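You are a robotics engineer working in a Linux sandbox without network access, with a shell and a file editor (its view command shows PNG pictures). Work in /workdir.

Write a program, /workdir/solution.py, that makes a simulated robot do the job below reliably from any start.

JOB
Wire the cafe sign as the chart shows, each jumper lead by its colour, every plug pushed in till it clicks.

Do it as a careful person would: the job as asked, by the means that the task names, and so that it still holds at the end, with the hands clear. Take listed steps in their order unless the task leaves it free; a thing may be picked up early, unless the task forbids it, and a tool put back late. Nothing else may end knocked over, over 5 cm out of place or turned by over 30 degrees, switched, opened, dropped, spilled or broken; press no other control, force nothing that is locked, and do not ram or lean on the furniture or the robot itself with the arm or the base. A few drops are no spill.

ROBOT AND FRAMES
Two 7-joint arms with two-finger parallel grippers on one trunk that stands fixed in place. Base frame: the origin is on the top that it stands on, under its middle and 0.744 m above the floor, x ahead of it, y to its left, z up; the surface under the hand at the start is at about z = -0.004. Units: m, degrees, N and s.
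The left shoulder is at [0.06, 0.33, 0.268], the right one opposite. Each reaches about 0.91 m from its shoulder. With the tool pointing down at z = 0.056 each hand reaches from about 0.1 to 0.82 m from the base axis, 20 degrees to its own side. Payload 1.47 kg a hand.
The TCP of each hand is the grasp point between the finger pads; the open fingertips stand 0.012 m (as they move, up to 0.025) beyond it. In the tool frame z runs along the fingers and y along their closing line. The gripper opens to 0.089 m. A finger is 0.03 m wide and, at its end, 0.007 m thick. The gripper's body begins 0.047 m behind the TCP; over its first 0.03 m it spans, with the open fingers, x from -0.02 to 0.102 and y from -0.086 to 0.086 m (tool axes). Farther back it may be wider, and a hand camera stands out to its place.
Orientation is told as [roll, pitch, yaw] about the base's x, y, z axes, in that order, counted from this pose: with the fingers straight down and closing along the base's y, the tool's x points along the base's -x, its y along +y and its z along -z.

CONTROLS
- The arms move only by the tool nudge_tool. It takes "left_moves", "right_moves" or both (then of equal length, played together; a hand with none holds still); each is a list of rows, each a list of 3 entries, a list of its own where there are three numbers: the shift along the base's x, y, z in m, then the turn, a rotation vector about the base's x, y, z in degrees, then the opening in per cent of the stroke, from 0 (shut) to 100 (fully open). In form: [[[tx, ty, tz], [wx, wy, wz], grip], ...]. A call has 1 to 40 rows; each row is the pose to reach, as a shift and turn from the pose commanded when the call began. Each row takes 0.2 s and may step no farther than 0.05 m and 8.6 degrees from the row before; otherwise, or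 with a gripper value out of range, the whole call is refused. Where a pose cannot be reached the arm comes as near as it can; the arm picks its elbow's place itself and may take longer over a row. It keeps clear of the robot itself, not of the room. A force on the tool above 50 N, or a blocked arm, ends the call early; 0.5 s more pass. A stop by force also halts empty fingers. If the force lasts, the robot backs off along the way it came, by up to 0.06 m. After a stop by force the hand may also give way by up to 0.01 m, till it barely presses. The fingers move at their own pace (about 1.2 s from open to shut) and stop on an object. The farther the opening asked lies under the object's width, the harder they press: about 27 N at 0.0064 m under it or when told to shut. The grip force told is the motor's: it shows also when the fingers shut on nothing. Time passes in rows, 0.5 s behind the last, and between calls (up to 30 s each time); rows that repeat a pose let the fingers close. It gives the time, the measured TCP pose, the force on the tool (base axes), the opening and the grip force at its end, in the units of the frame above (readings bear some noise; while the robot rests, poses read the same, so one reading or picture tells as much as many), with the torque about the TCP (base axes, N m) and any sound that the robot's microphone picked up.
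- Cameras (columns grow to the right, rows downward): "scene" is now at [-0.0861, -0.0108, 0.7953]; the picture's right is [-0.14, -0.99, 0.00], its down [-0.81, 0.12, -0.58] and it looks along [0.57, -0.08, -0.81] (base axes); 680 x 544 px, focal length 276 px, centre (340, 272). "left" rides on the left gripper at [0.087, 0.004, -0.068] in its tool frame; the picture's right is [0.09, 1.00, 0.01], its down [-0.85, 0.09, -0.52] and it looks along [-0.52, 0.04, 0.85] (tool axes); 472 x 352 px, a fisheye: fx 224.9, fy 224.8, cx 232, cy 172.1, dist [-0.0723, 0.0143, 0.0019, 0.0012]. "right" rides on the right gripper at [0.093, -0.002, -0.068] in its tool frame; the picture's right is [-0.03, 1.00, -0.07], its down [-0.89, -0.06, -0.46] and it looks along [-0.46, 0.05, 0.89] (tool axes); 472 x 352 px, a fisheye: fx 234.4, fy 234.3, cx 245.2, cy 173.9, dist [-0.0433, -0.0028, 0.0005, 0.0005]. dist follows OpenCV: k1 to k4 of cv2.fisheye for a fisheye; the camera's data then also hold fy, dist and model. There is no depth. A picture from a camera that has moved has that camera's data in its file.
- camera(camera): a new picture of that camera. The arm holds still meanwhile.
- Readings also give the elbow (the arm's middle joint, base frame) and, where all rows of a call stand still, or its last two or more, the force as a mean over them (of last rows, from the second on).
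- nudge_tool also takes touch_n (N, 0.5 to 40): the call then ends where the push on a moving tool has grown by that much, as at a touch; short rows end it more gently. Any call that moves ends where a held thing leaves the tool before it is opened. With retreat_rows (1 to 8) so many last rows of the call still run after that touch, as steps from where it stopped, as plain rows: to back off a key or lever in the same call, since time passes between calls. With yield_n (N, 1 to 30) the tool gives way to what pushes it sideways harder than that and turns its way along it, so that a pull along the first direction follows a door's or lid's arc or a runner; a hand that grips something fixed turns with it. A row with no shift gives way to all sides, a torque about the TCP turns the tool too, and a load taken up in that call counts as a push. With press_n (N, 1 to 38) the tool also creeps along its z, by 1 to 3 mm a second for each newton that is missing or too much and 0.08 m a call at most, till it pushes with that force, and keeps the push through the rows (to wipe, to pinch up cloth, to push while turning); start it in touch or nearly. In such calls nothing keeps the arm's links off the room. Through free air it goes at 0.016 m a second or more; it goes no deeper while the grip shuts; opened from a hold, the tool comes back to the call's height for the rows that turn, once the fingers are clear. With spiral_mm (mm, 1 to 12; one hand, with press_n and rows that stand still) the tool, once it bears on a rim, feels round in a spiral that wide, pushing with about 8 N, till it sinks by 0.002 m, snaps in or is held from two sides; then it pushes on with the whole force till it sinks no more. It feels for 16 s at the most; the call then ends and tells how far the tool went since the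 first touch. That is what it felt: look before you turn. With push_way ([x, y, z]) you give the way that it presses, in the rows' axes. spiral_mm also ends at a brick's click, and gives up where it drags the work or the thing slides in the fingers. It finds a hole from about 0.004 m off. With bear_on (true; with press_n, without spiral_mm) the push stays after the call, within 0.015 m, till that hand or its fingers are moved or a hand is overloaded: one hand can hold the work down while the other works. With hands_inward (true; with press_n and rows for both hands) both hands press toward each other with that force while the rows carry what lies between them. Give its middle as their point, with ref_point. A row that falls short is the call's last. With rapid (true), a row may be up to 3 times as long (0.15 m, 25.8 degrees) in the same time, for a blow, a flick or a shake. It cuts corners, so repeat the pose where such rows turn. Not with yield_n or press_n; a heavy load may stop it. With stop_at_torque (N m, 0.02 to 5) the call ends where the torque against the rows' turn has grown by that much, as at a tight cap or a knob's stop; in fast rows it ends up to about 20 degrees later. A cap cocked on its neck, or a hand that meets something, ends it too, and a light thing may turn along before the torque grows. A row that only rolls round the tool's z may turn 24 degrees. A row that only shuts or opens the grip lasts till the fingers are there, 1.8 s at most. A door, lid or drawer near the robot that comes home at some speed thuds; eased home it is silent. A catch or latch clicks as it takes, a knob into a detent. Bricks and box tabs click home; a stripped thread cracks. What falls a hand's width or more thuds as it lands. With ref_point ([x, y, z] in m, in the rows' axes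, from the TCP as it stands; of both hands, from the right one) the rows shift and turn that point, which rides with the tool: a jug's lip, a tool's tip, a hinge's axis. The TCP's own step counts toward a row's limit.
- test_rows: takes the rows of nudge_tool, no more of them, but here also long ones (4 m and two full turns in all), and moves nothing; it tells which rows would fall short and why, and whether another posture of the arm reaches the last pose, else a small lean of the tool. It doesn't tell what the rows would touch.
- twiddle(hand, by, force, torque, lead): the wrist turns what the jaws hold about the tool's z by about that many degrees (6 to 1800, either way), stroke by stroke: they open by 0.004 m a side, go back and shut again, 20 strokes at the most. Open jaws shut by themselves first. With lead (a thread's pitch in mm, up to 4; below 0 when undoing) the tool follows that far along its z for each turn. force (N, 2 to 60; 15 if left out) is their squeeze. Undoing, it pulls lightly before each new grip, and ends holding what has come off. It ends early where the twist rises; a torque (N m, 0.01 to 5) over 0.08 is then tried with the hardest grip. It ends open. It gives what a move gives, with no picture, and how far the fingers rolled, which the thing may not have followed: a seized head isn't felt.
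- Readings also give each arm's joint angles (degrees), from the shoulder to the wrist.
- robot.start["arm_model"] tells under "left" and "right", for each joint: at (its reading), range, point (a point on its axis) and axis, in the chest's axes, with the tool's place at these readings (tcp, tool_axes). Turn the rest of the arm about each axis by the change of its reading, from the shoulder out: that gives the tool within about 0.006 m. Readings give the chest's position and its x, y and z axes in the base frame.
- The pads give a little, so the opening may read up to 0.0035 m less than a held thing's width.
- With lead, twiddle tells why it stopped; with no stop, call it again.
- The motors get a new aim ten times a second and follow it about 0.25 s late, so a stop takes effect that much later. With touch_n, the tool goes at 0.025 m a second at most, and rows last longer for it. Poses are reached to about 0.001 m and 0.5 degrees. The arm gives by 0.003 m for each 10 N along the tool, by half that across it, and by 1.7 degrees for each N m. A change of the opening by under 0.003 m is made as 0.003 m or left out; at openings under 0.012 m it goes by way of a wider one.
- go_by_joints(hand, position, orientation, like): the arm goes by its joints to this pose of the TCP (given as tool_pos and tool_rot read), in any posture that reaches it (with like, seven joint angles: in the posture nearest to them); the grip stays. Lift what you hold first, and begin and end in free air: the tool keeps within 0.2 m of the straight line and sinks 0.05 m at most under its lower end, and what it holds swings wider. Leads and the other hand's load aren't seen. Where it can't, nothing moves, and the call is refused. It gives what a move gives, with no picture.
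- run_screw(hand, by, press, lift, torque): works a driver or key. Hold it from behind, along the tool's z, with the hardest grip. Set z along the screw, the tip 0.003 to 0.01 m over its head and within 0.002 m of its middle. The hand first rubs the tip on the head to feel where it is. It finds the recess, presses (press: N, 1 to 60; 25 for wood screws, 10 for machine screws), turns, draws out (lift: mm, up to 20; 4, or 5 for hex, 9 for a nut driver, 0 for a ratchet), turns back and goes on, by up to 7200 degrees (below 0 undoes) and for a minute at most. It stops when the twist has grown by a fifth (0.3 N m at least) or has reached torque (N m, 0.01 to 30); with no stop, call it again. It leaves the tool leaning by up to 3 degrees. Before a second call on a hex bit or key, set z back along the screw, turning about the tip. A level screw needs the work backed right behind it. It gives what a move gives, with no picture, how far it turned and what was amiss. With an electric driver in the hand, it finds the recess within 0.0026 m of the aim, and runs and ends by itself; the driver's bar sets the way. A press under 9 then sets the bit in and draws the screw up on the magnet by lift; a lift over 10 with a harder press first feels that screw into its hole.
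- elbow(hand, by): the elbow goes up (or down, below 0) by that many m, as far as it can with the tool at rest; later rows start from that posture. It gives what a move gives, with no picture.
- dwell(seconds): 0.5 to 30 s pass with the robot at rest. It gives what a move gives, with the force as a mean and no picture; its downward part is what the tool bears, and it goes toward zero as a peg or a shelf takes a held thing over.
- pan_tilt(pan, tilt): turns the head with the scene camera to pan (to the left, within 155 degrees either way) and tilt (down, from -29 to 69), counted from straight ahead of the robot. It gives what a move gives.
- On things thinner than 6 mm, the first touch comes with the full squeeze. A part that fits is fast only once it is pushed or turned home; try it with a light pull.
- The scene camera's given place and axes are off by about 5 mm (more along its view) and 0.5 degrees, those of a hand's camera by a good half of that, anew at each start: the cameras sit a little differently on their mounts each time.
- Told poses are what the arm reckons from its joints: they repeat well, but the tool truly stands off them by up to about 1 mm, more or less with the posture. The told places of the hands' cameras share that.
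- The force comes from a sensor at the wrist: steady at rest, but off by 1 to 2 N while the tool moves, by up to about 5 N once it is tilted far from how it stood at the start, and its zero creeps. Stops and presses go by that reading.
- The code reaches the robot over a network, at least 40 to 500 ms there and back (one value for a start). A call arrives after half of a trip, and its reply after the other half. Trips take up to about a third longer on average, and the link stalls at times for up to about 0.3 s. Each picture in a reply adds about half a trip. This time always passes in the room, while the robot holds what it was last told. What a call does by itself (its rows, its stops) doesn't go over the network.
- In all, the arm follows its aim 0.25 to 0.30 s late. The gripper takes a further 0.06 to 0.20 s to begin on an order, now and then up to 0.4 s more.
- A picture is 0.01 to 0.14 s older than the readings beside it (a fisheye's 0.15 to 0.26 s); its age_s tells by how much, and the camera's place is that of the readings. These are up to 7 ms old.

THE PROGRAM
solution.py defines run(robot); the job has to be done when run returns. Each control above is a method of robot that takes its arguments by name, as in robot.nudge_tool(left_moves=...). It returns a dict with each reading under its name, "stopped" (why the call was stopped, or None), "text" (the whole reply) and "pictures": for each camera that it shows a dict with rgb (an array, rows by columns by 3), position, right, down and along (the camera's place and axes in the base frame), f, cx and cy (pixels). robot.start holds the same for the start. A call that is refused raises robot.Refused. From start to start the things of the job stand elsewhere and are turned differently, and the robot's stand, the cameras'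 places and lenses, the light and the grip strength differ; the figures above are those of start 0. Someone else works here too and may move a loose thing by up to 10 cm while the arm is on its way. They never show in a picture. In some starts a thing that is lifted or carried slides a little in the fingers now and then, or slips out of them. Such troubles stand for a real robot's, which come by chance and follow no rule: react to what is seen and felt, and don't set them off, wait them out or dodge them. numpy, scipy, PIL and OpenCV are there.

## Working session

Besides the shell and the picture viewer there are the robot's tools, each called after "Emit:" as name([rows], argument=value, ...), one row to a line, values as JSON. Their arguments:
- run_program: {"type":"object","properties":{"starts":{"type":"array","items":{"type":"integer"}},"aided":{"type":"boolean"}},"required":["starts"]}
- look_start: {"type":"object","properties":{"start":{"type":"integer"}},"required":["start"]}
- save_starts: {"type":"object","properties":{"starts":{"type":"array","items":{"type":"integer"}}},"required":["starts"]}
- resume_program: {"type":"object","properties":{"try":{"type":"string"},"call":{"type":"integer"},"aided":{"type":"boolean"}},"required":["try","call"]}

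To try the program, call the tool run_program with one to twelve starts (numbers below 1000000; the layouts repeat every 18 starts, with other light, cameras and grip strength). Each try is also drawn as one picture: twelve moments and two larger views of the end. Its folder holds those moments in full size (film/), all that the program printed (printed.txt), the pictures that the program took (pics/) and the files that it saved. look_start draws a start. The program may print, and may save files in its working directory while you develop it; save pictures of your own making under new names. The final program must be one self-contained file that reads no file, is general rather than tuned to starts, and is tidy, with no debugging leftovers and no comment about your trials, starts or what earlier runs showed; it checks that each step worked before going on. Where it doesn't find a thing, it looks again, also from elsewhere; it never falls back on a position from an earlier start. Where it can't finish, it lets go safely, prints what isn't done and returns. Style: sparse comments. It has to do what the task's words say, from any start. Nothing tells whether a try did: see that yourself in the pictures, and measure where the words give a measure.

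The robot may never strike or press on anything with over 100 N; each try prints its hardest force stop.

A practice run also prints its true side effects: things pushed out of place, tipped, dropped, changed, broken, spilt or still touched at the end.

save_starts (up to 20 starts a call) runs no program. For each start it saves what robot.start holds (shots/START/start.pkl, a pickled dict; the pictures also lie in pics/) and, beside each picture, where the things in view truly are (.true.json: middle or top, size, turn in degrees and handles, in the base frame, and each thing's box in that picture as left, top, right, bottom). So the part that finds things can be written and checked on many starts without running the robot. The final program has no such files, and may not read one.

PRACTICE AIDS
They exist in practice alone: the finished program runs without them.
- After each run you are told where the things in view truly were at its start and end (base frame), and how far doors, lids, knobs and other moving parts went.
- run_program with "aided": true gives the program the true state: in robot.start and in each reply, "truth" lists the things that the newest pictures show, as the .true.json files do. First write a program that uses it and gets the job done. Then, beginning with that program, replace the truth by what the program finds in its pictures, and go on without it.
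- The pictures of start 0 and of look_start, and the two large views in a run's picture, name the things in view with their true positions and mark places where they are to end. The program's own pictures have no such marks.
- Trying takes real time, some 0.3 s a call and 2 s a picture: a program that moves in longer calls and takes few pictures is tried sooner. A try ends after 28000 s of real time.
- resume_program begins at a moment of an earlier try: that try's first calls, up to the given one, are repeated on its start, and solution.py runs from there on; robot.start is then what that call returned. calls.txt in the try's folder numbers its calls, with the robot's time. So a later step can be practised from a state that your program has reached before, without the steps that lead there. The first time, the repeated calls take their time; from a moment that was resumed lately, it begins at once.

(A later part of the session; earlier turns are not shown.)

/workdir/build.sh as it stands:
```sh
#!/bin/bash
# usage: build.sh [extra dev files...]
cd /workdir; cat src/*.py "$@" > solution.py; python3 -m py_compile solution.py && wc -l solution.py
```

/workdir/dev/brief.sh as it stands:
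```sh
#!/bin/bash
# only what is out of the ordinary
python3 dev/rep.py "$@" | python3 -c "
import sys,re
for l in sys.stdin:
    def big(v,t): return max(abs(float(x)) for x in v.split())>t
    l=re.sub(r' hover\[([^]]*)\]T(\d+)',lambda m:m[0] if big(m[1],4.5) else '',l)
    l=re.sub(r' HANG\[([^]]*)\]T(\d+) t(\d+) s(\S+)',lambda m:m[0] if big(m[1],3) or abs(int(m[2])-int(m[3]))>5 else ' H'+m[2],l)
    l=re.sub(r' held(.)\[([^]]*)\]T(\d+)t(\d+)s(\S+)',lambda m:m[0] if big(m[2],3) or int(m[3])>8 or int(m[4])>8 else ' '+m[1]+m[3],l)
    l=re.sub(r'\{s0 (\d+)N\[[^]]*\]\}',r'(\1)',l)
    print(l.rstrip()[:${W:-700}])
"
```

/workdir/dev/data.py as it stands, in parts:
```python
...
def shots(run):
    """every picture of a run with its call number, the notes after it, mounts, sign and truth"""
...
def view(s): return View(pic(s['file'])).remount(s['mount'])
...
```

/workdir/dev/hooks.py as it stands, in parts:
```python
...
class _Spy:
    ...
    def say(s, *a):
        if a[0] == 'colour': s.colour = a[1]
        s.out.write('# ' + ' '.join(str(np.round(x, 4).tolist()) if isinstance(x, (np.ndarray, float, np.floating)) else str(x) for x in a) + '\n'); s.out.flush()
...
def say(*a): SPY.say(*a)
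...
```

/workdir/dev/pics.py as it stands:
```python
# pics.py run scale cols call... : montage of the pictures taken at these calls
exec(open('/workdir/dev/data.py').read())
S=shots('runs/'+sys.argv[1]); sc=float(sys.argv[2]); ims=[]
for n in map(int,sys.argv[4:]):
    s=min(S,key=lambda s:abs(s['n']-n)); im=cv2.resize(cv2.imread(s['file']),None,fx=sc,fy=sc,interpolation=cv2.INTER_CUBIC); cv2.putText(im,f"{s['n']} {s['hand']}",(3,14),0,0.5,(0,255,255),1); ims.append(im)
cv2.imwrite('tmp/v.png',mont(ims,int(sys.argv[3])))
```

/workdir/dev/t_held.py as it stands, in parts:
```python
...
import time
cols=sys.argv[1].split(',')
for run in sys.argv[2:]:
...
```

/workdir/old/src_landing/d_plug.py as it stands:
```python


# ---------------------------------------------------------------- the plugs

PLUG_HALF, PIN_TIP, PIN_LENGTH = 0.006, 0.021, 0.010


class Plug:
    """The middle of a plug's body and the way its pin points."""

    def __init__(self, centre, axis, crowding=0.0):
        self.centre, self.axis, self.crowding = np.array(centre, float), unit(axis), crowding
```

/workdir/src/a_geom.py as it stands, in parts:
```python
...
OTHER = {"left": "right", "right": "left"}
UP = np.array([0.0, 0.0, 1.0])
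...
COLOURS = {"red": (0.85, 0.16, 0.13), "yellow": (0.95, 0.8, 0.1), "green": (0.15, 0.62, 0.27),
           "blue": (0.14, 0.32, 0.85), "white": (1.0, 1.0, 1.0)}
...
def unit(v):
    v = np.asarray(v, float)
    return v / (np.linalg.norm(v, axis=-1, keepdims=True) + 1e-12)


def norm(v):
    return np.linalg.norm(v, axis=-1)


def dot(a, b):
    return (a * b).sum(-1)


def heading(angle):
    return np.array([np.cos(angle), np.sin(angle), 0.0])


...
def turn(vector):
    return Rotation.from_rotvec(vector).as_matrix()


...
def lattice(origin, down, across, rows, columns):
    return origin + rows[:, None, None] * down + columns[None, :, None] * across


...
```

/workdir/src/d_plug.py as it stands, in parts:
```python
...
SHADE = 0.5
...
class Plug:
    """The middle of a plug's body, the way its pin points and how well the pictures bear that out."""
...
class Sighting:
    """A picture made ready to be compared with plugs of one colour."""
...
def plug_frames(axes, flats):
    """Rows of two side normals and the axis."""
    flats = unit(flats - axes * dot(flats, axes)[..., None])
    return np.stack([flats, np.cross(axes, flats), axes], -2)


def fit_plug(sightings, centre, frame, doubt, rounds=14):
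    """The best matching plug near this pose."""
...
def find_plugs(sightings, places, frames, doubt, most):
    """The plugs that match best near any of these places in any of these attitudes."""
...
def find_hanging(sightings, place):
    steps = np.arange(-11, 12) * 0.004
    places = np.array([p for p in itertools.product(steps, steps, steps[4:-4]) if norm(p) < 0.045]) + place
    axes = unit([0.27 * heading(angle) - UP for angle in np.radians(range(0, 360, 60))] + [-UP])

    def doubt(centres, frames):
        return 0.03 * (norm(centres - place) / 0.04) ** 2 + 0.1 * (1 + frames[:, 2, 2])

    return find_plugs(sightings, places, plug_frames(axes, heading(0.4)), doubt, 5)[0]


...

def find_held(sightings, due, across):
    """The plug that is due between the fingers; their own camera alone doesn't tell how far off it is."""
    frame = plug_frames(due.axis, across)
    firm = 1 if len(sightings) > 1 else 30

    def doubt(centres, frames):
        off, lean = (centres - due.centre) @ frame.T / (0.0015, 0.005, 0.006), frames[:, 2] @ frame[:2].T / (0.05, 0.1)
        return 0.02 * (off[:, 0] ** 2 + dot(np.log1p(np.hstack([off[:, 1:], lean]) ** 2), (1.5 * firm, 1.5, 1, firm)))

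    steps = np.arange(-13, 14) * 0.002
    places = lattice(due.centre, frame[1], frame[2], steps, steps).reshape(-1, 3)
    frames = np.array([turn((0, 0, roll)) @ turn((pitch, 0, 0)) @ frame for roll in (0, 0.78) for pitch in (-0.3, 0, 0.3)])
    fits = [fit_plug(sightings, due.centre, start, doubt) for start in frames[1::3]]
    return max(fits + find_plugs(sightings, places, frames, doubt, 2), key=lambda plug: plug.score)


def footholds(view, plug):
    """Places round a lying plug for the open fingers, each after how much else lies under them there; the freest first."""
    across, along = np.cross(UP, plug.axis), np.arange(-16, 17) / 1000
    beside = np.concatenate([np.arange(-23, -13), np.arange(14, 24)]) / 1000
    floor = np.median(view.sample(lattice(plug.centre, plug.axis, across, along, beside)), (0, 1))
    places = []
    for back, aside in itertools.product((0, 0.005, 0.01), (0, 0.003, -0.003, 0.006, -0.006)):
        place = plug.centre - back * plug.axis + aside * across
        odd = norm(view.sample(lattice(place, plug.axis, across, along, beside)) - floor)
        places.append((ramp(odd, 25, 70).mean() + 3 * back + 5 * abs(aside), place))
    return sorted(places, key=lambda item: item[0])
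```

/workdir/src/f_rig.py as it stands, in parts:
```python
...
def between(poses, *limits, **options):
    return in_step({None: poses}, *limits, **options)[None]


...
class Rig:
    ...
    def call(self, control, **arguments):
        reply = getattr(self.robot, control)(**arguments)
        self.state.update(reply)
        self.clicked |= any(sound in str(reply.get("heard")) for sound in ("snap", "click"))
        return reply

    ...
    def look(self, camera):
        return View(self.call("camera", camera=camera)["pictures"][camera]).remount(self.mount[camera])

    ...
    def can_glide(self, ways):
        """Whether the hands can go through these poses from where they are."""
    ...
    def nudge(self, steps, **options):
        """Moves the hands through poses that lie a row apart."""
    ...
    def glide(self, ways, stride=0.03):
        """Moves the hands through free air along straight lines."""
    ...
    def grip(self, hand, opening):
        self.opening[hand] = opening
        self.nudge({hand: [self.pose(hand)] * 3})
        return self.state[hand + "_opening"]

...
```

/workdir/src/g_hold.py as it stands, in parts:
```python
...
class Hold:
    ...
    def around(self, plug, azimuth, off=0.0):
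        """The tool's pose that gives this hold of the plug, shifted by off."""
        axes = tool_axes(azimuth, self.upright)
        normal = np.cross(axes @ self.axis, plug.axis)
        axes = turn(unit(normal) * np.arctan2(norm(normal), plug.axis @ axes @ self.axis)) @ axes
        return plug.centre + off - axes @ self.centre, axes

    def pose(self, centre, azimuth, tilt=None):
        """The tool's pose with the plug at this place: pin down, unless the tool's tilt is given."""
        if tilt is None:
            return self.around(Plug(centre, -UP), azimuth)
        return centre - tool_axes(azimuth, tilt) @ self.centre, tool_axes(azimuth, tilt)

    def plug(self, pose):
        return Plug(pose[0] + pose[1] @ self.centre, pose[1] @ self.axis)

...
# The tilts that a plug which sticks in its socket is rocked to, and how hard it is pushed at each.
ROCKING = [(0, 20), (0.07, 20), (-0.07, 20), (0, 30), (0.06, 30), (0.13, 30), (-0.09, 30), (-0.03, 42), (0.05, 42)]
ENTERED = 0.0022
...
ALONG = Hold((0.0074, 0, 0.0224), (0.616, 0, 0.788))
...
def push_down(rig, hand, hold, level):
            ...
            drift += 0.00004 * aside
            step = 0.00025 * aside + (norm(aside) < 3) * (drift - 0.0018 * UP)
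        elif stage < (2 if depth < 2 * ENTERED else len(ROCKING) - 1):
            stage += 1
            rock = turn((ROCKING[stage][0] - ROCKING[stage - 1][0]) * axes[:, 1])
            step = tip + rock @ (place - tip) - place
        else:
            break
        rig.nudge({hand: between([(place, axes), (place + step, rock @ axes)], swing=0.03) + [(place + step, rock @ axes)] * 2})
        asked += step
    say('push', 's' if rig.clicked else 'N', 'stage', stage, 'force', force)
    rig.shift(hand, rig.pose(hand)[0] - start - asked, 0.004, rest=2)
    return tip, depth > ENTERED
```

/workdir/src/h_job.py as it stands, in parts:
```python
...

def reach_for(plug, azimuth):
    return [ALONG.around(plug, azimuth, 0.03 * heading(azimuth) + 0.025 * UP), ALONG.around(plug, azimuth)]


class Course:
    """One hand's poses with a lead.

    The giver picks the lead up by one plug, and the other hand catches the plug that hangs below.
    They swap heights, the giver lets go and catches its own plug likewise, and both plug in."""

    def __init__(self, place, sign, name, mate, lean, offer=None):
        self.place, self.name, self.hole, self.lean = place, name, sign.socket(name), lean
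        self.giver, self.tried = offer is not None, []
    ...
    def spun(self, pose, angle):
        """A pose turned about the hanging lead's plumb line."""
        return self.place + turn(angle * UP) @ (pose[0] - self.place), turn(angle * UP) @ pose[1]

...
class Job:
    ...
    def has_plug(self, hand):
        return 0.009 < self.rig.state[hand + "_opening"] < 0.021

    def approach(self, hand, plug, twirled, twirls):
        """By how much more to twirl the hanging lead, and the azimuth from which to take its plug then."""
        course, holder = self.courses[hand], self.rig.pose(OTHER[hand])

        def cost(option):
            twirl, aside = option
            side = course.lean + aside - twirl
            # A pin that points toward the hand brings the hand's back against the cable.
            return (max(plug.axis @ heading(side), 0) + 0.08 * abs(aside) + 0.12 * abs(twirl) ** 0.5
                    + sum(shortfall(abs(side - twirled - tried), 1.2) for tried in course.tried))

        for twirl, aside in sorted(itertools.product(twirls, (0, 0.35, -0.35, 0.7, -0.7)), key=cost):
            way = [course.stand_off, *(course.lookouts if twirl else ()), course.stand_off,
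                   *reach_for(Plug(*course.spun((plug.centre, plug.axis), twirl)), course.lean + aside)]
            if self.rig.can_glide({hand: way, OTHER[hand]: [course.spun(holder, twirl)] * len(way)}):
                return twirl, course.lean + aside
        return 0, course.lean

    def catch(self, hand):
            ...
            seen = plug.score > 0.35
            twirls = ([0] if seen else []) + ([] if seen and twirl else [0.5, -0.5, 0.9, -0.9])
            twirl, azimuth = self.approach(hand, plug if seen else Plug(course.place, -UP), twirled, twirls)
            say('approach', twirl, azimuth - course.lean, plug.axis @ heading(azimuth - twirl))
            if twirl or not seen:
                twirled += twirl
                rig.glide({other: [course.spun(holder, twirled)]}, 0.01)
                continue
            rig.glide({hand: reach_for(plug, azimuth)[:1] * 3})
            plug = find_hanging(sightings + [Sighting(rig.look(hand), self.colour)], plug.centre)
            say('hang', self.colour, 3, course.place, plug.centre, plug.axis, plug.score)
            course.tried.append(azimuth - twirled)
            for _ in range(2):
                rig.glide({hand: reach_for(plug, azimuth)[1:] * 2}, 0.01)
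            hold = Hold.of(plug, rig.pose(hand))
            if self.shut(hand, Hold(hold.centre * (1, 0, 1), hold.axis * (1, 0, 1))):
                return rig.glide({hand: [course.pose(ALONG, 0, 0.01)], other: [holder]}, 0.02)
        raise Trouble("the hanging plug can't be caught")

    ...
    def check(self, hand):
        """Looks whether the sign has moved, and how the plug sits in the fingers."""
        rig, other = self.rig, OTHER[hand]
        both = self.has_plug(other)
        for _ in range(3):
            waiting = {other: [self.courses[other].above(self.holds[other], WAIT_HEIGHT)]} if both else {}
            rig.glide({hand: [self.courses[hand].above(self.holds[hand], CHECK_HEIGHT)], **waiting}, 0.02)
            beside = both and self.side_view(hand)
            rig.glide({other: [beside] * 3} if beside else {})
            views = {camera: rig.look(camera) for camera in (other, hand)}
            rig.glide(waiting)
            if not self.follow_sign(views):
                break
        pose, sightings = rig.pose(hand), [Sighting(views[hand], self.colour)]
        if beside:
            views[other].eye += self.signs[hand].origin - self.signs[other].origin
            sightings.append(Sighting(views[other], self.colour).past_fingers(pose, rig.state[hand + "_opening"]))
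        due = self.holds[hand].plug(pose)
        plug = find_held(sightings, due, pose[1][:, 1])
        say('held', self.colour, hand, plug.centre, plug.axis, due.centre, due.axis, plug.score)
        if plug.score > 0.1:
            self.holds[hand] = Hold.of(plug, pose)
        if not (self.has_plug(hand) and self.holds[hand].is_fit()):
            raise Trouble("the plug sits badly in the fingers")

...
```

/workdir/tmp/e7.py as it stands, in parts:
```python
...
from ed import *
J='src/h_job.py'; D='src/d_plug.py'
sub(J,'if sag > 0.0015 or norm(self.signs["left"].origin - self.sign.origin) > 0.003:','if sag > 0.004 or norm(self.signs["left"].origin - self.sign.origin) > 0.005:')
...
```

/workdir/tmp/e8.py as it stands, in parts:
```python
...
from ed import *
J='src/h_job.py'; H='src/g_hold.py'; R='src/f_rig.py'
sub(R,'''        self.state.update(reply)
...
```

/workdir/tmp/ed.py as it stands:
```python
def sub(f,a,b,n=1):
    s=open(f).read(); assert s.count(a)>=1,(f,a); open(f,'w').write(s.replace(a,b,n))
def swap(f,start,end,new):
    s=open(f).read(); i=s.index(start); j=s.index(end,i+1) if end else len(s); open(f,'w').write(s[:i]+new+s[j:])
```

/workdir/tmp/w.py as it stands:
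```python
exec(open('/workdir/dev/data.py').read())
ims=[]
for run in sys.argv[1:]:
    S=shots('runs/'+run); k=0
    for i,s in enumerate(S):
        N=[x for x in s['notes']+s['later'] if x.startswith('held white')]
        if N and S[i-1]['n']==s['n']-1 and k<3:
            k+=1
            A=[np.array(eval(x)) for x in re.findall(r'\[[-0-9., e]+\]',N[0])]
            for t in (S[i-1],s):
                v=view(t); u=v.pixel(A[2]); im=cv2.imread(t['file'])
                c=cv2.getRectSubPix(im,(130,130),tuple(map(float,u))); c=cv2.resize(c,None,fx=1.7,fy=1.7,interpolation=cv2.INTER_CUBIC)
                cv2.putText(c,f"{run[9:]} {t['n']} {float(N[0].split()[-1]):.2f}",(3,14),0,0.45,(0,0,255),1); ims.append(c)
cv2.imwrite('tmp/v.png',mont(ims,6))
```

```bash
cd /workdir && python3 - <<'EOF'
exec(open('/workdir/tmp/ed.py').read())
swap('src/d_plug.py','def find_held','def footholds','''def find_held(sightings, due, across):
    """The plug that is due between the fingers; their own camera alone doesn't tell how far off it is."""
    frame = plug_frames(due.axis, across)
    firm = 1 if len(sightings) > 1 else 30

    def doubt(centres, frames):
        off, lean = (centres - due.centre) @ frame.T / (0.0015, 0.004, 0.006), frames[:, 2] @ frame[:2].T / (0.05, 0.1)
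        return 0.02 * (dot(off ** 2, (1, 0, 1)) + dot(np.log1p(np.hstack([off[:, 1:2], lean]) ** 2), (firm, 2, firm)))

    places = lattice(due.centre, frame[1], frame[2], np.arange(-13, 14) * 0.002, np.arange(-7, 8) * 0.002).reshape(-1, 3)
    frames = np.array([turn((0, 0, roll)) @ turn((pitch, 0, 0)) @ frame for roll in (0, 0.78) for pitch in (-0.3, 0, 0.3)])
    fits = [fit_plug(sightings, due.centre, start, doubt) for start in frames[1::3]]
    return max(fits + find_plugs(sightings, places, frames, doubt, 2), key=lambda plug: plug.score)


''')
sub('dev/t_held.py',"cols=sys","SHADE=float(os.environ.get('SH',SHADE))\ncols=sys")
EOF
(SH=0.5 python3 dev/t_held.py white runs/02* runs/019_start0 > tmp/o1 &  SH=0.7 python3 dev/t_held.py white runs/02* runs/019_start0 > tmp/o2; wait; cat tmp/o1 tmp/o2)
```

```text
020_start13: w2[-0 1]T1t1s48 w2[1 -4]T0t4s26 w1[0 0]T1t1s32 
020_start15: w2[1 1]T4t0s37 w2[0 1]T1t1s37 w1[2 -0]T6t1s33 
020_start16: w2[1 -1]T1t6s31 w2[0 -2]T3t0s31 w1[1 -1]T6t0s36 
020_start17: w2[0 -1]T3t1s50 w2[-1 -1]T4t1s24 w1[0 -1]T3t0s50 
020_start5: 
020_start6: w2[1 -1]T0t1s57 w2[1 -1]T2t2s23 w1[0 1]T2t0s42 
021_start1003: w2[-1 -2]T0t0s48 w2[-2 -2]T1t0s40 w1[-0 -2]T0t0s40 
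021_start2003: w2[0 -1]T5t3s51 w2[-0 -2]T2t1s32 w1[21 3]T4t1s41 w1[26 -9]T58t1s25 w1[25 -9]T64t1s16 w2[0 -1]T4t1s40 w2[-1 -1]T2t1s29 w1[-18 -10]T3t0s50 w1[-18 -7]T2t1s47 w1[-17 -6]T2t0s48 w2[-0 -1]T1t3s40 w2[-0 -1]T2t2s32 w1[0 0]T3t0s27 
021_start3007: w2[-1 -1]T2t3s47 w2[-2 -3]T0t1s28 w1[-0 2]T3t0s32 
021_start4005: w2[-1 -1]T13t5s24 w2[-1 1]T3t1s17 w1[-1 2]T7t1s12 
019_start0: w2[5 1]T1t2s19 w2[-3 -2]T1t50s23 w1[-1 2]T0t0s-4 
020_start13: w2[0 0]T1t0s46 w2[1 -4]T0t4s25 w1[0 0]T1t0s28 
020_start15: w2[1 0]T4t2s36 w2[0 1]T1t1s35 w1[2 -0]T6t1s31 
020_start16: w2[1 -1]T1t6s31 w2[0 -2]T3t1s29 w1[1 -1]T6t0s34 
020_start17: w2[0 -1]T3t2s48 w2[-1 -1]T4t0s24 w1[0 -1]T3t0s45 
020_start5: 
020_start6: w2[1 -1]T0t1s54 w2[1 -1]T2t2s23 w1[0 1]T2t0s39 
021_start1003: w2[-1 -2]T0t0s46 w2[-2 -2]T1t0s38 w1[-0 -2]T0t0s38 
021_start2003: w2[0 -1]T5t4s38 w2[-0 -2]T2t1s29 w1[21 3]T4t2s30 w1[26 -9]T58t7s23 w1[25 -9]T64t1s20 w2[0 -1]T4t1s39 w2[-1 -1]T2t1s26 w1[-18 -10]T3t0s55 w1[-18 -6]T2t1s46 w1[-17 -6]T2t0s49 w2[-1 -1]T1t2s30 w2[-1 -1]T2t2s29 w1[-0 -2]T3t1s8 
021_start3007: w2[-0 -1]T2t1s42 w2[-2 -3]T0t1s27 w1[-0 -1]T3t6s27 
021_start4005: w2[-1 -1]T13t5s24 w2[-1 1]T3t1s16 w1[-1 2]T7t1s7 
019_start0: w2[3 1]T1t1s20 w2[-3 -2]T1t54s21 w1[-1 2]T0t0s-2 
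```

```bash
cd /workdir && python3 - <<'EOF'
exec(open('/workdir/tmp/ed.py').read())
sub('src/d_plug.py','''        off, lean = (centres - due.centre) @ frame.T / (0.0015, 0.004, 0.006), frames[:, 2] @ frame[:2].T / (0.05, 0.1)
        return 0.02 * (dot(off ** 2, (1, 0, 1)) + dot(np.log1p(np.hstack([off[:, 1:2], lean]) ** 2), (firm, 2, firm)))
''','''        off = np.hstack([(centres - due.centre) @ frame.T, frames[:, 2] @ frame[:2].T]) / (0.0015, 0.004, 0.006, 0.05, 0.1)
        return 0.02 * (dot(off ** 2, (1, 0, 1, 0.1, 0.1)) + dot(np.log1p(off ** 2), (0, firm, 0, 2, firm)))
''')
EOF
(python3 dev/t_held.py red,yellow,green,blue runs/021* > tmp/o1 &  python3 dev/t_held.py red,yellow,green,blue runs/020_start{6,13,16,17} > tmp/o2; python3 dev/t_held.py white runs/019_start0 >> tmp/o2; wait; cat tmp/o1 tmp/o2); python3 tmp/w.py 019_start0 021_start4005
```

```text
021_start1003: r2[-0 -1]T3t2s55 r2[-1 0]T1t4s63 r1[-1 -0]T0t1s62 r1[-0 -0]T1t0s64 y2[-1 -1]T1t1s50 y2[2 0]T2t3s56 y1[-0 -2]T1t1s55 g2[-2 -3]T2t10s34 g2[-1 -2]T2t3s47 g2[1 0]T2t3s48 g1[-0 -2]T5t0s60 b2[0 -0]T0t1s48 b2[1 -0]T3t2s46 b1[-1 -1]T0t0s58 
021_start2003: r2[1 -0]T3t1s63 r2[-0 -0]T2t2s56 r1[0 0]T2t1s72 y2[-1 -2]T1t1s53 y2[0 -1]T2t2s56 y1[0 -0]T1t0s65 g2[-0 -1]T2t1s50 g2[1 -1]T3t5s56 g1[-1 -1]T3t0s63 b2[-1 -1]T1t2s55 b2[0 -0]T1t2s58 b1[-1 -1]T4t1s72 
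021_start3007: r2[1 -0]T1t1s68 r2[1 -1]T0t2s67 r1[1 0]T2t0s74 y2[-1 -0]T1t1s53 y2[-1 -1]T3t1s54 y1[-1 0]T1t0s61 g2[-1 0]T2t1s62 g2[-1 1]T2t2s56 g2[-0 -1]T1t0s58 g1[-1 1]T1t0s71 b2[-0 1]T3t3s57 b2[-1 -2]T2t2s61 b1[-1 1]T5t0s74 
021_start4005: r2[-1 -1]T0t1s72 r2[-0 -1]T0t3s63 r1[-1 -0]T1t0s85 y2[-1 -2]T1t1s58 y2[-2 -0]T1t1s58 y1[-1 -1]T2t1s68 g2[0 0]T1t3s59 g2[-0 0]T3t1s60 g1[-0 1]T3t0s72 b2[-1 1]T1t1s63 b2[-0 0]T2t1s62 b1[-1 1]T0t0s76 
020_start6: r2[0 1]T0t2s72 r2[-0 -0]T1t3s53 r1[0 -0]T2t1s77 y2[-0 0]T1t3s60 y2[-1 -0]T1t1s56 y1[-0 -0]T3t1s66 g2[2 1]T2t2s48 g2[1 0]T0t0s31 g1[21 3]T2t0s45 g2[1 0]T1t3s43 g2[1 -1]T1t2s31 g1[1 1]T2t0s64 b2[0 0]T3t1s61 b2[0 -1]T3t1s56 b1[0 -0]T4t0s79 
020_start13: r2[1 1]T2t0s60 r2[1 0]T2t6s58 r1[0 0]T2t0s65 y2[-1 -0]T1t2s52 y2[-0 0]T0t0s56 y1[-0 -0]T1t0s59 g2[2 1]T3t2s50 g2[0 1]T1t0s58 g1[3 0]T3t0s64 
020_start16: r2[-0 1]T0t1s61 r2[-0 0]T0t2s58 r1[-0 1]T2t0s69 y2[-0 0]T1t1s47 y2[-1 0]T1t0s26 y1[0 1]T0t0s56 g2[-0 -1]T1t0s45 g2[0 0]T2t0s46 g1[1 1]T8t0s53 b2[1 1]T3t1s50 b2[-0 0]T0t1s47 b1[-0 1]T1t0s67 
020_start17: r2[1 -1]T1t1s61 r2[2 -1]T2t2s59 r1[1 -1]T0t1s62 y2[-1 -2]T1t1s45 y2[1 -0]T1t3s53 y1[-1 -1]T1t0s64 g2[2 -1]T1t2s50 g2[-2 -0]T4t1s40 g1[2 -1]T3t0s57 b2[1 0]T3t1s61 b2[-1 0]T1t0s55 b1[0 -0]T3t0s74 
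019_start0: w2[5 1]T1t1s19 w2[7 1]T1t1s14 w1[-1 2]T0t0s-4 
```

View /workdir/tmp/v.png

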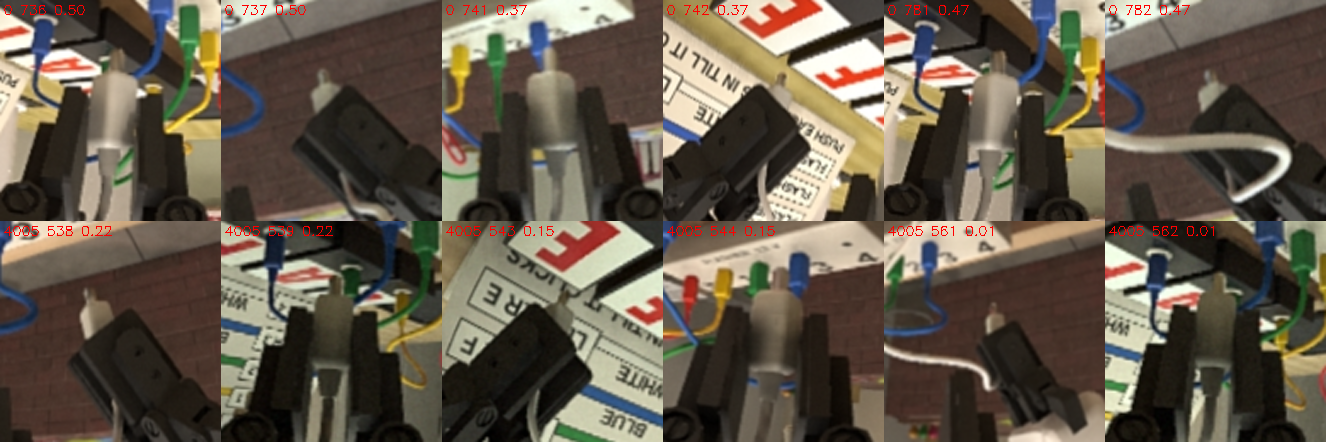

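```bash
cd /workdir && for c in white green; do grep -h "^# hang $c" runs/02*/trace.txt runs/019*/trace.txt | awk '{printf "%s:%.0f ", $4, 100*$NF}'; echo; echo; done; grep -n "^# hang white\|^# approach" runs/021_start2003/trace.txt | tail -15 | cut -c1-150; grep -B2 "^# hang white" runs/021_start2003/trace.txt | grep camera | cut -d' ' -f1 | tr '\n' ' '
```

```text
2:47 3:41 2:63 3:76 2:34 2:38 3:41 2:69 3:76 2:47 3:54 2:52 3:61 2:55 3:62 2:50 3:55 2:58 3:48 2:62 3:65 2:58 3:46 2:59 3:69 2:54 3:45 2:58 3:65 2:46 2:40 3:31 2:53 2:42 3:38 2:58 3:55 2:72 3:76 2:52 2:53 3:46 2:48 3:48 2:53 2:47 3:50 2:52 3:59 2:58 3:66 

2:65 3:66 2:65 3:64 2:60 3:57 2:78 3:74 2:72 3:68 2:70 3:68 2:80 3:77 2:76 3:72 2:80 3:78 2:79 3:77 2:82 3:78 2:81 3:78 2:72 3:71 2:-0 2:67 3:68 2:74 3:71 2:88 2:79 3:80 2:69 2:72 3:66 2:83 2:81 3:82 2:74 3:73 2:86 3:82 2:78 3:77 2:70 2:69 3:70 2:86 2:85 3:83 2:65 3:67 2:82 3:76 2:82 3:79 

663:# approach 0 0.0 0.0966
666:# hang white 3 [0.44, 0.0244, 0.1969] [0.4349, 0.0164, 0.1976] [0.1067, 0.103, -0.9889] 0.4523
679:# hang white 2 [0.44, 0.0244, 0.1969] [0.4171, 0.0382, 0.204] [0.0878, 0.1381, -0.9865] 0.5848
681:# approach 0 0.35 -0.0214
684:# hang white 3 [0.44, 0.0244, 0.1969] [0.4171, 0.0384, 0.2041] [0.0815, 0.1465, -0.9858] 0.6512
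1180:# hang white 2 [0.44, 0.0244, 0.1969] [0.4427, 0.0547, 0.2044] [-0.1616, 0.5601, -0.8125] 0.4646
1182:# approach 0.9 0.0 -0.2246
1191:# hang white 2 [0.44, 0.0244, 0.1969] [0.4151, 0.0392, 0.2011] [-0.4584, 0.2254, -0.8597] 0.403
1193:# approach 0 0.0 -0.1648
1196:# hang white 3 [0.44, 0.0244, 0.1969] [0.4036, 0.0158, 0.1946] [-0.4886, 0.3791, -0.7859] 0.3134
1517:# hang white 2 [0.44, 0.0244, 0.1969] [0.4386, 0.0733, 0.1955] [-0.1842, 0.5528, -0.8127] 0.5282
1519:# approach 0.9 -0.35 -0.4124
1528:# hang white 2 [0.44, 0.0244, 0.1969] [0.4128, 0.056, 0.1957] [-0.5595, 0.0652, -0.8262] 0.4161
1530:# approach 0 -0.35 -0.4798
1533:# hang white 3 [0.44, 0.0244, 0.1969] [0.4059, 0.0441, 0.1883] [-0.5861, 0.2064, -0.7835] 0.3796
529 532 544 547 1014 1023 1026 1316 1325 1328 
```

```bash
cd /workdir && python3 dev/pics.py 021_start2003 0.9 3 1020 1023 1026 1322 1325 1328
```

```text
(no output)
```

View /workdir/tmp/v.png

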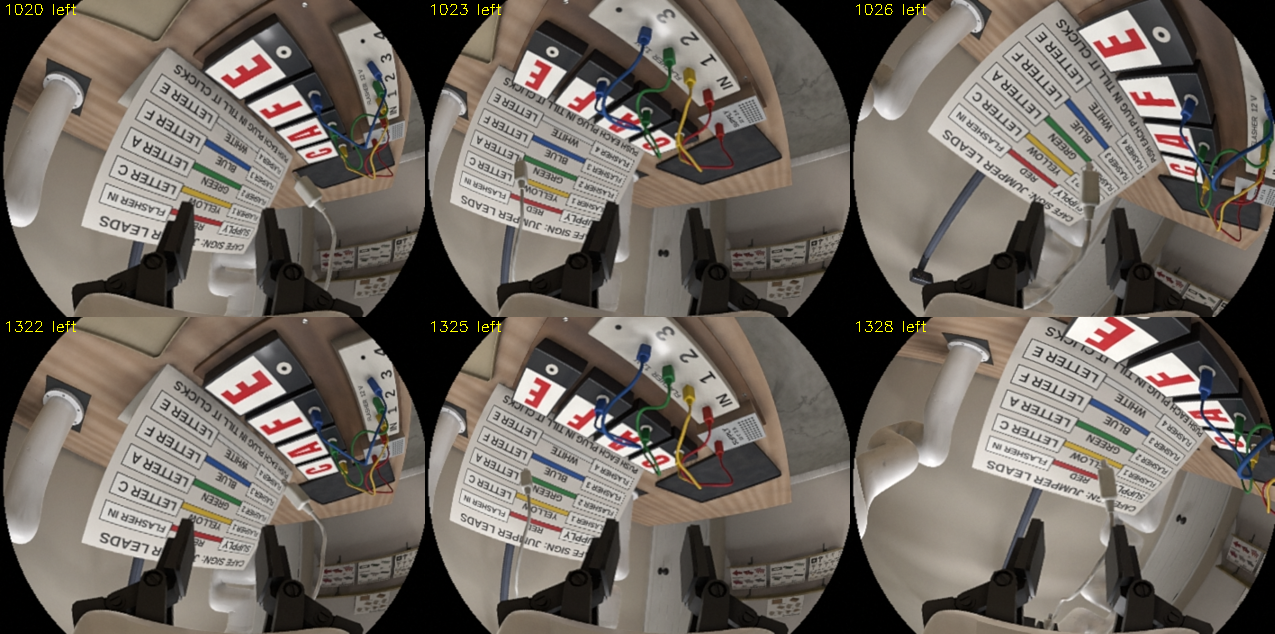

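```bash
cd /workdir && python3 - <<'EOF'
exec(open('/workdir/tmp/ed.py').read())
sub('src/d_plug.py','''    axes = unit([0.27 * heading(angle) - UP for angle in np.radians(range(0, 360, 60))] + [-UP])''',
'''    axes = unit([slant * heading(angle) - UP for slant, gap in ((0, 360), (0.27, 60), (0.65, 45)) for angle in np.radians(range(0, 360, gap))])''')
swap('src/h_job.py','def reach_for','class Course','''def reach_for(plug, azimuth, holder):
    """The way to a plug that hangs from a holder; where the hand's back would meet the cable, it leans aside."""
    aside = heading(azimuth + np.pi / 2)
    slant = plug.axis @ aside
    if plug.axis @ heading(azimuth) > 0 and abs(slant) < 0.25:
        side = np.sign(slant + 1.5 * (holder - plug.centre) @ aside)
        plug = Plug(plug.centre, plug.axis + (0.25 * side - slant) * aside)
    return [ALONG.around(plug, azimuth, 0.03 * heading(azimuth) + 0.025 * UP), ALONG.around(plug, azimuth)]


''')
sub('src/h_job.py','''            way = [course.stand_off, *(course.lookouts if twirl else ()), course.stand_off,
                   *reach_for(Plug(*course.spun((plug.centre, plug.axis), twirl)), course.lean + aside)]
            if self.rig.can_glide({hand: way, OTHER[hand]: [course.spun(holder, twirl)] * len(way)}):''','''            upper, lower = course.spun(holder, twirl), Plug(*course.spun((plug.centre, plug.axis), twirl))
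            way = [course.stand_off, *(course.lookouts if twirl else ()), course.stand_off,
                   *reach_for(lower, course.lean + aside, upper[0])]
            if self.rig.can_glide({hand: way, OTHER[hand]: [upper] * len(way)}):''')
sub('src/h_job.py','''            rig.glide({hand: reach_for(plug, azimuth)[:1] * 3})
            plug = find_hanging(sightings + [Sighting(rig.look(hand), self.colour)], plug.centre)
            say('hang', self.colour, 3, course.place, plug.centre, plug.axis, plug.score)
            course.tried.append(azimuth - twirled)
            for _ in range(2):
                rig.glide({hand: reach_for(plug, azimuth)[1:] * 2}, 0.01)
''','''            rig.glide({hand: reach_for(plug, azimuth, rig.pose(other)[0])[:1] * 3})
            plug = find_hanging(sightings + [Sighting(rig.look(hand), self.colour)], plug.centre)
            say('hang', self.colour, 3, course.place, plug.centre, plug.axis, plug.score)
            course.tried.append(azimuth - twirled)
            if plug.score < 0.33:
                continue
            for _ in range(2):
                rig.glide({hand: reach_for(plug, azimuth, rig.pose(other)[0])[1:] * 2}, 0.01)
''')
sub('src/h_job.py','[Sighting(views[hand], self.colour)]','[Sighting(views[hand], self.colour, SHADE)]')
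sub('src/g_hold.py','(-0.03, 42), (0.05, 42)','(-0.03, 38), (0.05, 38)')
sub('src/g_hold.py','''        rig.nudge({hand: between([(place, axes), (place + step, rock @ axes)], swing=0.03) + [(place + step, rock @ axes)] * 2})
        asked += step
''','''        goal, asked = (place + step, rock @ axes), asked + step
        if rig.nudge({hand: between([(place, axes), goal], swing=0.03) + [goal] * 2})["stopped"]:
            return tip, True
''')
EOF
cat > dev/t_hang.py <<'EOF'
exec(open('/workdir/dev/data.py').read())
for run in sys.argv[2:]:
    S=shots(run); print(run[5:],end=': ')
    for i,s in enumerate(S):
        for N in [x for x in s['notes'] if x.startswith('hang '+sys.argv[1])]:
            c,k=N.split()[1:3]; k=int(k); A=[np.array(eval(x)) for x in re.findall(r'\[[-0-9., e]+\]',N)]
            t0=time.time(); p=find_hanging([Sighting(view(x),c) for x in S[i-k+1:i+1]],A[0] if k==2 else p.centre)
            t=min([t for t in s['truth']+S[i-1]['truth'] if t['name']==c+' jumper plug'],key=lambda t:t['centre'][2])
            print(f"{k}:{1000*norm(p.centre-t['centre']):.0f}/{1000*norm(A[1]-t['centre']):.0f} s{100*p.score:.0f}",end=' | ',flush=True)
    print(round(time.time()-t0,1))
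EOF
(python3 dev/t_hang.py white runs/021_start{2003,4005} > tmp/o1 &  python3 dev/t_hang.py white runs/020_start{13,15,16} > tmp/o2; wait; cat tmp/o1 tmp/o2)
```

```text
021_start2003: 2:1/1 s54 | 3:2/2 s45 | 2:1/1 s58 | 3:1/1 s65 | 2:2/2 s47 | 2:12/12 s40 | 3:3/39 s31 | 2:8/11 s51 | 2:15/15 s42 | 3:3/3 s38 | 3.8
021_start4005: 2:1/1 s52 | 2:2/3 s53 | 3:6/6 s46 | 2:1/1 s48 | 3:1/1 s47 | 3.8
020_start13: 2:1/1 s47 | 3:1/1 s41 | 2:1/1 s63 | 3:1/1 s76 | 3.8
020_start15: 2:2/2 s34 | 2:2/2 s38 | 3:1/1 s41 | 2:1/1 s69 | 3:1/1 s76 | 3.8
020_start16: 2:1/1 s47 | 3:1/1 s54 | 2:1/1 s52 | 3:1/1 s61 | 3.6
```

```bash
cd /workdir && sed -i 's/if plug.score < 0.33:/if plug.score < 0.3:/' src/h_job.py && cat > dev/faults.py <<'EOF'


_done = set()
def _drop(job, hand, kind):
    order = 'ABCDE'
    k = int(abs(job.rig.robot.start['left_tool_pos'][0]) * 1e4) % 5
    want = order[(list(COLOURS).index(job.colour) + k) % 5]
    if kind != want or job.colour in _done or not job.has_plug(hand): return
    _done.add(job.colour); say('trouble INJECT', kind, hand)
    job.rig.grip(hand, 0.03); job.rig.call('dwell', seconds=1); job.rig.grip(hand, 0)
def _wrap(name, before=None, after=None):
    f = getattr(Job, name)
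    def g(self, *a):
        if before: before(self, *a)
        r = f(self, *a)
        if after: after(self, r, *a)
        return r
    setattr(Job, name, g)
_wrap('pick_up', after=lambda j, r: _drop(j, r, 'A'))
_wrap('catch', before=lambda j, h: _drop(j, OTHER[h], 'C' if j.courses[h].giver else 'B'))
_wrap('check', after=lambda j, r, h: j.has_plug(OTHER[h]) and _drop(j, h, 'D'))
_wrap('plug_in', after=lambda j, r, h: _drop(j, OTHER[h], 'E'))
EOF
./build.sh dev/hooks.py dev/faults.py
```

```text
1732 solution.py
```

Emit:
run_program(starts=[2,4], aided=true)

```text
start 2: the program ran to its end; ended at 2001 s after 1070 calls; force stops 0; side effects: none; picture: runs/022_start2/film.png
truly, at the start (base frame, m): red jumper lead middle [0.459, -0.293, 0.005]; red jumper plug middle [0.55, -0.365, 0.007], turned 39.0 degrees; red jumper plug middle [0.333, -0.286, 0.008], turned 109.0 degrees; yellow jumper lead middle [0.459, 0.406, 0.004]; yellow jumper plug middle [0.581, 0.378, 0.007], turned 101.0 degrees; yellow jumper plug middle [0.344, 0.463, 0.007], turned 69.0 degrees; green jumper lead middle [0.431, -0.374, 0.004]; green jumper plug middle [0.552, -0.405, 0.007], turned 79.0 degrees; green jumper plug middle [0.305, -0.353, 0.007], turned 83.0 degrees; blue jumper lead middle [0.447, 0.307, 0.004]; blue jumper plug middle [0.57, 0.33, 0.007], turned 117.0 degrees; blue jumper plug middle [0.319, 0.285, 0.007], turned 106.0 degrees; white jumper lead middle [0.44, -0.278, 0.005]; white jumper plug middle [0.567, -0.262, 0.008], turned 119.0 degrees; white jumper plug middle [0.328, -0.232, 0.008], turned 42.0 degrees; wiring chart middle [0.19, 0.038, 0.13], turned 89.0 degrees
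truly, at the end (base frame, m): red jumper lead middle [0.517, -0.052, 0.115]; red jumper plug middle [0.509, -0.096, 0.057], turned -28.0 degrees; red jumper plug middle [0.533, -0.014, 0.056], turned -17.0 degrees; yellow jumper lead middle [0.483, -0.032, 0.114]; yellow jumper plug middle [0.431, -0.086, 0.057], turned -60.0 degrees; yellow jumper plug middle [0.533, 0.031, 0.057], turned -105.0 degrees; green jumper lead middle [0.481, 0.046, 0.085]; green jumper plug middle [0.533, 0.07, 0.056], turned 149.0 degrees; green jumper plug middle [0.431, 0.001, 0.057], turned 61.0 degrees; blue jumper lead middle [0.491, 0.114, 0.094]; blue jumper plug middle [0.533, 0.108, 0.057], turned 59.0 degrees; blue jumper plug middle [0.431, 0.089, 0.056], turned 135.0 degrees; white jumper lead middle [0.493, 0.145, 0.115]; white jumper plug middle [0.431, 0.176, 0.056], turned -30.0 degrees; white jumper plug middle [0.532, 0.147, 0.056], turned -120.0 degrees; beige parts tray middle [0.462, 0.374, 0.004], turned 90.0 degrees
red: the hanging plug can't be caught
yellow: the hanging plug can't be caught
yellow: no way to the plug
yellow: no way to the plug
yellow: no way to the plug
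green: the hanging plug can't be caught
green: no way to the plug
green: no way to the plug
green: no way to the plug

start 4: the program ran to its end; ended at 3720 s after 2191 calls; force stops 1, the hardest at 50 N; side effects: none; picture: runs/022_start4/film.png
truly, at the start (base frame, m): red jumper lead middle [0.385, -0.349, 0.001]; red jumper plug middle [0.5, -0.381, 0.004], turned 62.0 degrees; red jumper plug middle [0.258, -0.374, 0.004], turned 116.0 degrees; yellow jumper lead middle [0.467, 0.395, 0.001]; yellow jumper plug middle [0.586, 0.368, 0.004], turned 89.0 degrees; yellow jumper plug middle [0.347, 0.43, 0.004], turned 76.0 degrees; green jumper lead middle [0.38, -0.403, 0.001]; green jumper plug middle [0.499, -0.426, 0.004], turned 67.0 degrees; green jumper plug middle [0.254, -0.403, 0.004], turned 88.0 degrees; blue jumper lead middle [0.457, 0.272, 0.001]; blue jumper plug middle [0.575, 0.232, 0.004], turned 71.0 degrees; blue jumper plug middle [0.359, 0.336, 0.004], turned 42.0 degrees; white jumper lead middle [0.402, -0.297, 0.001]; white jumper plug middle [0.496, -0.356, 0.004], turned 39.0 degrees; white jumper plug middle [0.279, -0.32, 0.004], turned 115.0 degrees; wiring chart middle [0.192, 0.027, 0.127], turned 78.0 degrees
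truly, at the end (base frame, m): red jumper lead middle [0.523, -0.139, 0.12]; red jumper plug middle [0.495, -0.168, 0.055], turned 10.0 degrees; red jumper plug middle [0.534, -0.091, 0.055], turned 102.0 degrees; yellow jumper lead middle [0.487, -0.103, 0.105]; yellow jumper plug middle [0.42, -0.144, 0.055], turned -35.0 degrees; yellow jumper plug middle [0.542, -0.046, 0.054], turned -108.0 degrees; green jumper lead middle [0.427, 0.046, 0.04]; green jumper plug middle [0.344, 0.125, 0.013], turned -128.0 degrees; green jumper plug middle [0.489, -0.057, 0.019], turned -159.0 degrees; blue jumper lead middle [0.417, -0.044, 0.041]; blue jumper plug middle [0.312, -0.032, 0.013], turned -44.0 degrees; blue jumper plug middle [0.514, 0.014, 0.017], turned -34.0 degrees; white jumper lead middle [0.524, 0.088, 0.115]; white jumper plug middle [0.466, 0.118, 0.054], turned -60.0 degrees; white jumper plug middle [0.562, 0.07, 0.054], turned -120.0 degrees; black parts tray middle [0.392, -0.35, 0.001], turned 83.0 degrees
red: the fingers missed the plug
red: the fingers missed the plug
red: the plug sits badly in the fingers
yellow: the hanging plug can't be caught
green: the hanging plug can't be caught
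green: no way to the plug
green: no way to the plug
green: no way to the plug
green: no way to the plug
green: the lead can't be found
green: no way to the plug
green: no way to the plug
green: no way to the plug
green: the lead can't be found
green: no way to the plug
green: no way to the plug
green: no way to the plug
green: the lead can't be found
green: no way to the plug
blue: the hanging plug can't be caught
blue: no way to the plug
blue: no way to the plug
blue: no way to the plug
blue: no way to the plug
blue: no way to the plug
blue: no way to the plug
blue: the lead can't be found
blue: no way to the plug
blue: no way to the plug
blue: no way to the plug
blue: no way to the plug
blue: no way to the plug
blue: no way to the plug
blue: the lead can't be found
white: the plug sits badly in the fingers
white: the plug doesn't click in
white: the plug sits badly in the fingers
Not done: the green lead isn't in FLASHER 2.
Not done: the green lead isn't in LETTER A.
Not done: the blue lead isn't in LETTER F.
Not done: the blue lead isn't in FLASHER 3.
```

```bash
cd /workdir; W=900 dev/brief.sh runs/022* | sed 's/# trouble //g'; ls runs/022_start4/film | tail -4
```

```text
== runs/022_start2
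red@75 hover [-1.0 1.9 0.6]T90 !!87 INJECT A right tw-0.5az0.0/-0.91 tw0.5az0.0/-0.51 tw-0.5az0.0/0.02 tw0.5az0.0/-0.52 tw-0.5az0.0/-0.90 tw0.5az0.0/-0.51 !!149 the hanging plug can't be caught hover [-0.3 4.5 -1.2]T84 H10 H18 l1 r1 (9) l2 (8)
yellow@239 hover [-0.2 -0.9 0.6]T90 touch-3.9[-0.0 -3.0] !!262 INJECT B left tw0.5az0.0/-0.67 tw-0.5az0.0/-0.71 tw0.5az0.0/-0.61 tw-0.5az0.0/-0.73 tw0.5az0.0/-0.65 tw-0.5az0.0/-0.71 !!319 the hanging plug can't be caught !!337 no way to the plug !!340 no way to the plug !!343 no way to the plug hover [2.5 -0.2 0.7]T90 touch-4.3[0.0 3.0] H32 H14 l1 r2 (14) l2 (15)
green@452 hover [-0.3 0.1 0.8]T90 H5 !!495 INJECT C left tw0.5az0.0/0.00 tw-0.5az0.0/-0.00 tw0.5az0.0/0.00 tw-0.5az0.0/-0.00 tw0.5az0.0/0.00 tw-0.5az0.0/-0.00 !!552 the hanging plug can't be caught !!578 no way to the plug !!582 no way to the plug !!586 no way to the plug hover [2.4 -4.6 -5.7]T90 touch1.9[0.0 -5.9] touch1.9[0.0 0.0] touch2.9[-4.9 -2.9] touch4.1[-9.8 -5.9] touch2.0[0.0 -5.9] H34 tw0.0az-0.3/0.02 H9 l1 r0 (12) l2 (16)
blue@703 hover [-0.5 -0.4 0.4]T90 H6 tw0.9az-0.3/-0.03 tw0.0az-0.3/0.00 H20 l2 !!768 INJECT D left heldr[-2.7 3.7 1.2]T2t1s55 {N0 16N[-0.2 -0.1 1.3]} {N0 16N[2.2 -1.7 1.2]} (8) tw0.0az-0.3/0.13 H20 l1 r0 (9) l3 (17)
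white@878 hover [0.7 0.5 2.7]T90 H7 tw0.0az0.3/0.02 H11 l6 r2 {s1 15N[0.1 0.5 -8.5]} !!963 INJECT E left tw0.5az-0.7/-0.48 tw0.0az-0.7/-0.44 H29 l2 r6 {N0 14N[1.0 0.7 -1.7]} {s2 17N[1.1 -0.2 -9.1]} l2 (18)
== runs/022_start4
red@77 hover [-2.3 0.9 0.4]T90 touch9.4[0.0 -6.0] touch9.4[-0.0 6.0] touch9.3[0.0 0.0] touch9.2[-10 6.0] touch9.5[0.0 -6.0] !!101 the fingers missed the plug hover [-1.9 0.7 0.4]T90 touch9.4[-0.0 6.0] touch9.0[-10 6.0] touch9.4[0.0 -6.0] touch9.4[0.0 0.0] touch9.5[-0.0 6.0] !!126 the fingers missed the plug hover [-3.2 1.1 0.2]T90 touch9.4[-5.0 6.0] touch9.6[0.0 3.0] touch9.7[-10 3.0] touch9.5[0.0 -6.0] touch2.0[-5.0 6.0] H5 H14 l3 r0 {s1 17N[0.3 -0.6 -8.1]} !!213 INJECT E left heldl[2.7 -8.1 -0.1]T7t1s73 !!219 the plug sits badly in the fingers tw0.5az-0.7/-0.36 tw0.0az-0.7/-0.40 H26 l1 r0 {N0 15N[0.2 -0.5 0.2]} {N0 15N[0.0 2.8 0.5]} {N0 14N[1.0 -3.4 0.7]} (17) l1 (11)
yellow@332 hover [-3.3 -0.7 0.2]T90 touch-3.6[-10 -6.0] !!349 INJECT A left tw0.5az0.0/-0.37 tw-0.5az0.0/-0.58 tw0.5az0.0/-0.39 tw-0.5az0.0/-0.49 tw0.5az0.0/-0.29 tw-0.5az0.0/-0.59 !!412 the hanging plug can't be caught hover [1.1 -2.8 0.2]T90 touch-3.6[-5.0 0.0] H18 tw0.0az-0.3/0.06 H18 l2 r2 {N0 14N[0.4 0.1 0.7]} (16) l5 {N0 14N[-0.0 0.1 2.2]} (17)
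green@531 hover [-0.9 0.2 0.4]T90 !!556 INJECT B right tw0.5az0.0/0.00 tw0.5az0.0/0.00 tw0.5az0.0/0.00 tw-0.5az0.0/0.00 tw0.5az0.0/0.00 tw-0.5az0.0/0.00 !!613 the hanging plug can't be caught !!639 no way to the plug !!643 no way to the plug !!647 no way to the plug !!706 no way to the plug !!831 the lead can't be found !!840 no way to the plug !!844 no way to the plug !!848 no way to the plug !!971 the lead can't be found !!980 no way to the plug !!984 no way to the plug !!988 no way to the plug !!1111 the lead can't be found !!1120 no way to the plug
blue@1121 hover [1.9 -1.8 0.1]T90 touch-3.1[-5.0 0.0] H4 !!1154 INJECT C right tw0.5az0.0/0.00 tw0.5az0.0/0.00 tw-0.5az0.0/0.00 tw0.5az0.0/0.00 tw-0.5az0.0/0.00 tw0.5az0.0/0.00 !!1211 the hanging plug can't be caught !!1226 no way to the plug !!1229 no way to the plug !!1232 no way to the plug !!1251 no way to the plug !!1264 no way to the plug !!1283 no way to the plug !!1407 the lead can't be found !!1416 no way to the plug !!1420 no way to the plug !!1424 no way to the plug !!1443 no way to the plug !!1462 no way to the plug !!1481 no way to the plug !!1605 the lead can't be found
white@1606 hover [-2.5 3.7 0.1]T90 H6 H13 l1 !!1664 INJECT D left r1 {s2 18N[-2.1 -0.6 -7.1]} tw0.5az-0.3/-0.45 tw-0.9az0.7/-0.66 tw0.0az0.3/0.13 HANG[2.0 9.1 3.0]T30 t30 s0.46 heldl[0.0 -0.7 -0.4]T11t7s28 !!1744 the plug sits badly in the fingers tw0.5az-0.7/-0.35 H23 heldl[-2.0 -4.6 -9.3]T0t1s1 r3 (17) heldl[-5.4 -12 -9.5]T0t0s3 {N8 38N[0.7 1.5 -15]} {N8 39N[0.5 0.0 -15]} heldl[-6.0 -9.3 -16]T2t0s-0 {N8 41N[1.6 2.0 -16]} {N8 38N[0.4 -1.0 -15]} heldl[-6.2 -8.6 -15]T2t0s-0 {N8 38N[0.7 0.4 -15]} {N8 40N[-0.7 -0.6 -15]} !!2021 the plug doesn't click in tw0.5az-0.7/0.68 tw0.0az-0.3/-0.56 HANG[-1.8 16 4.5]T42 t45 s0.27 tw-0.9az0.7/0.03 tw0.0az0.7/0.22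 HANG[-0.4 7.6 4.1]T42 t41 s0.51 l6 !!2088 the plug sits badly in the fingers tw0.5az-0.7/-0.33 tw0.0az-0.7/-0.41 HANG[-1.6 16 5.2]T22 t31 s0.34 tw-0.5az0.3/-0.01 tw0.0az0.3/-0.04 H21 l2 r3 {s2 16N[1.9 0.7
08_2292s.png
09_2679s.png
10_3292s.png
11_3720s.png
```

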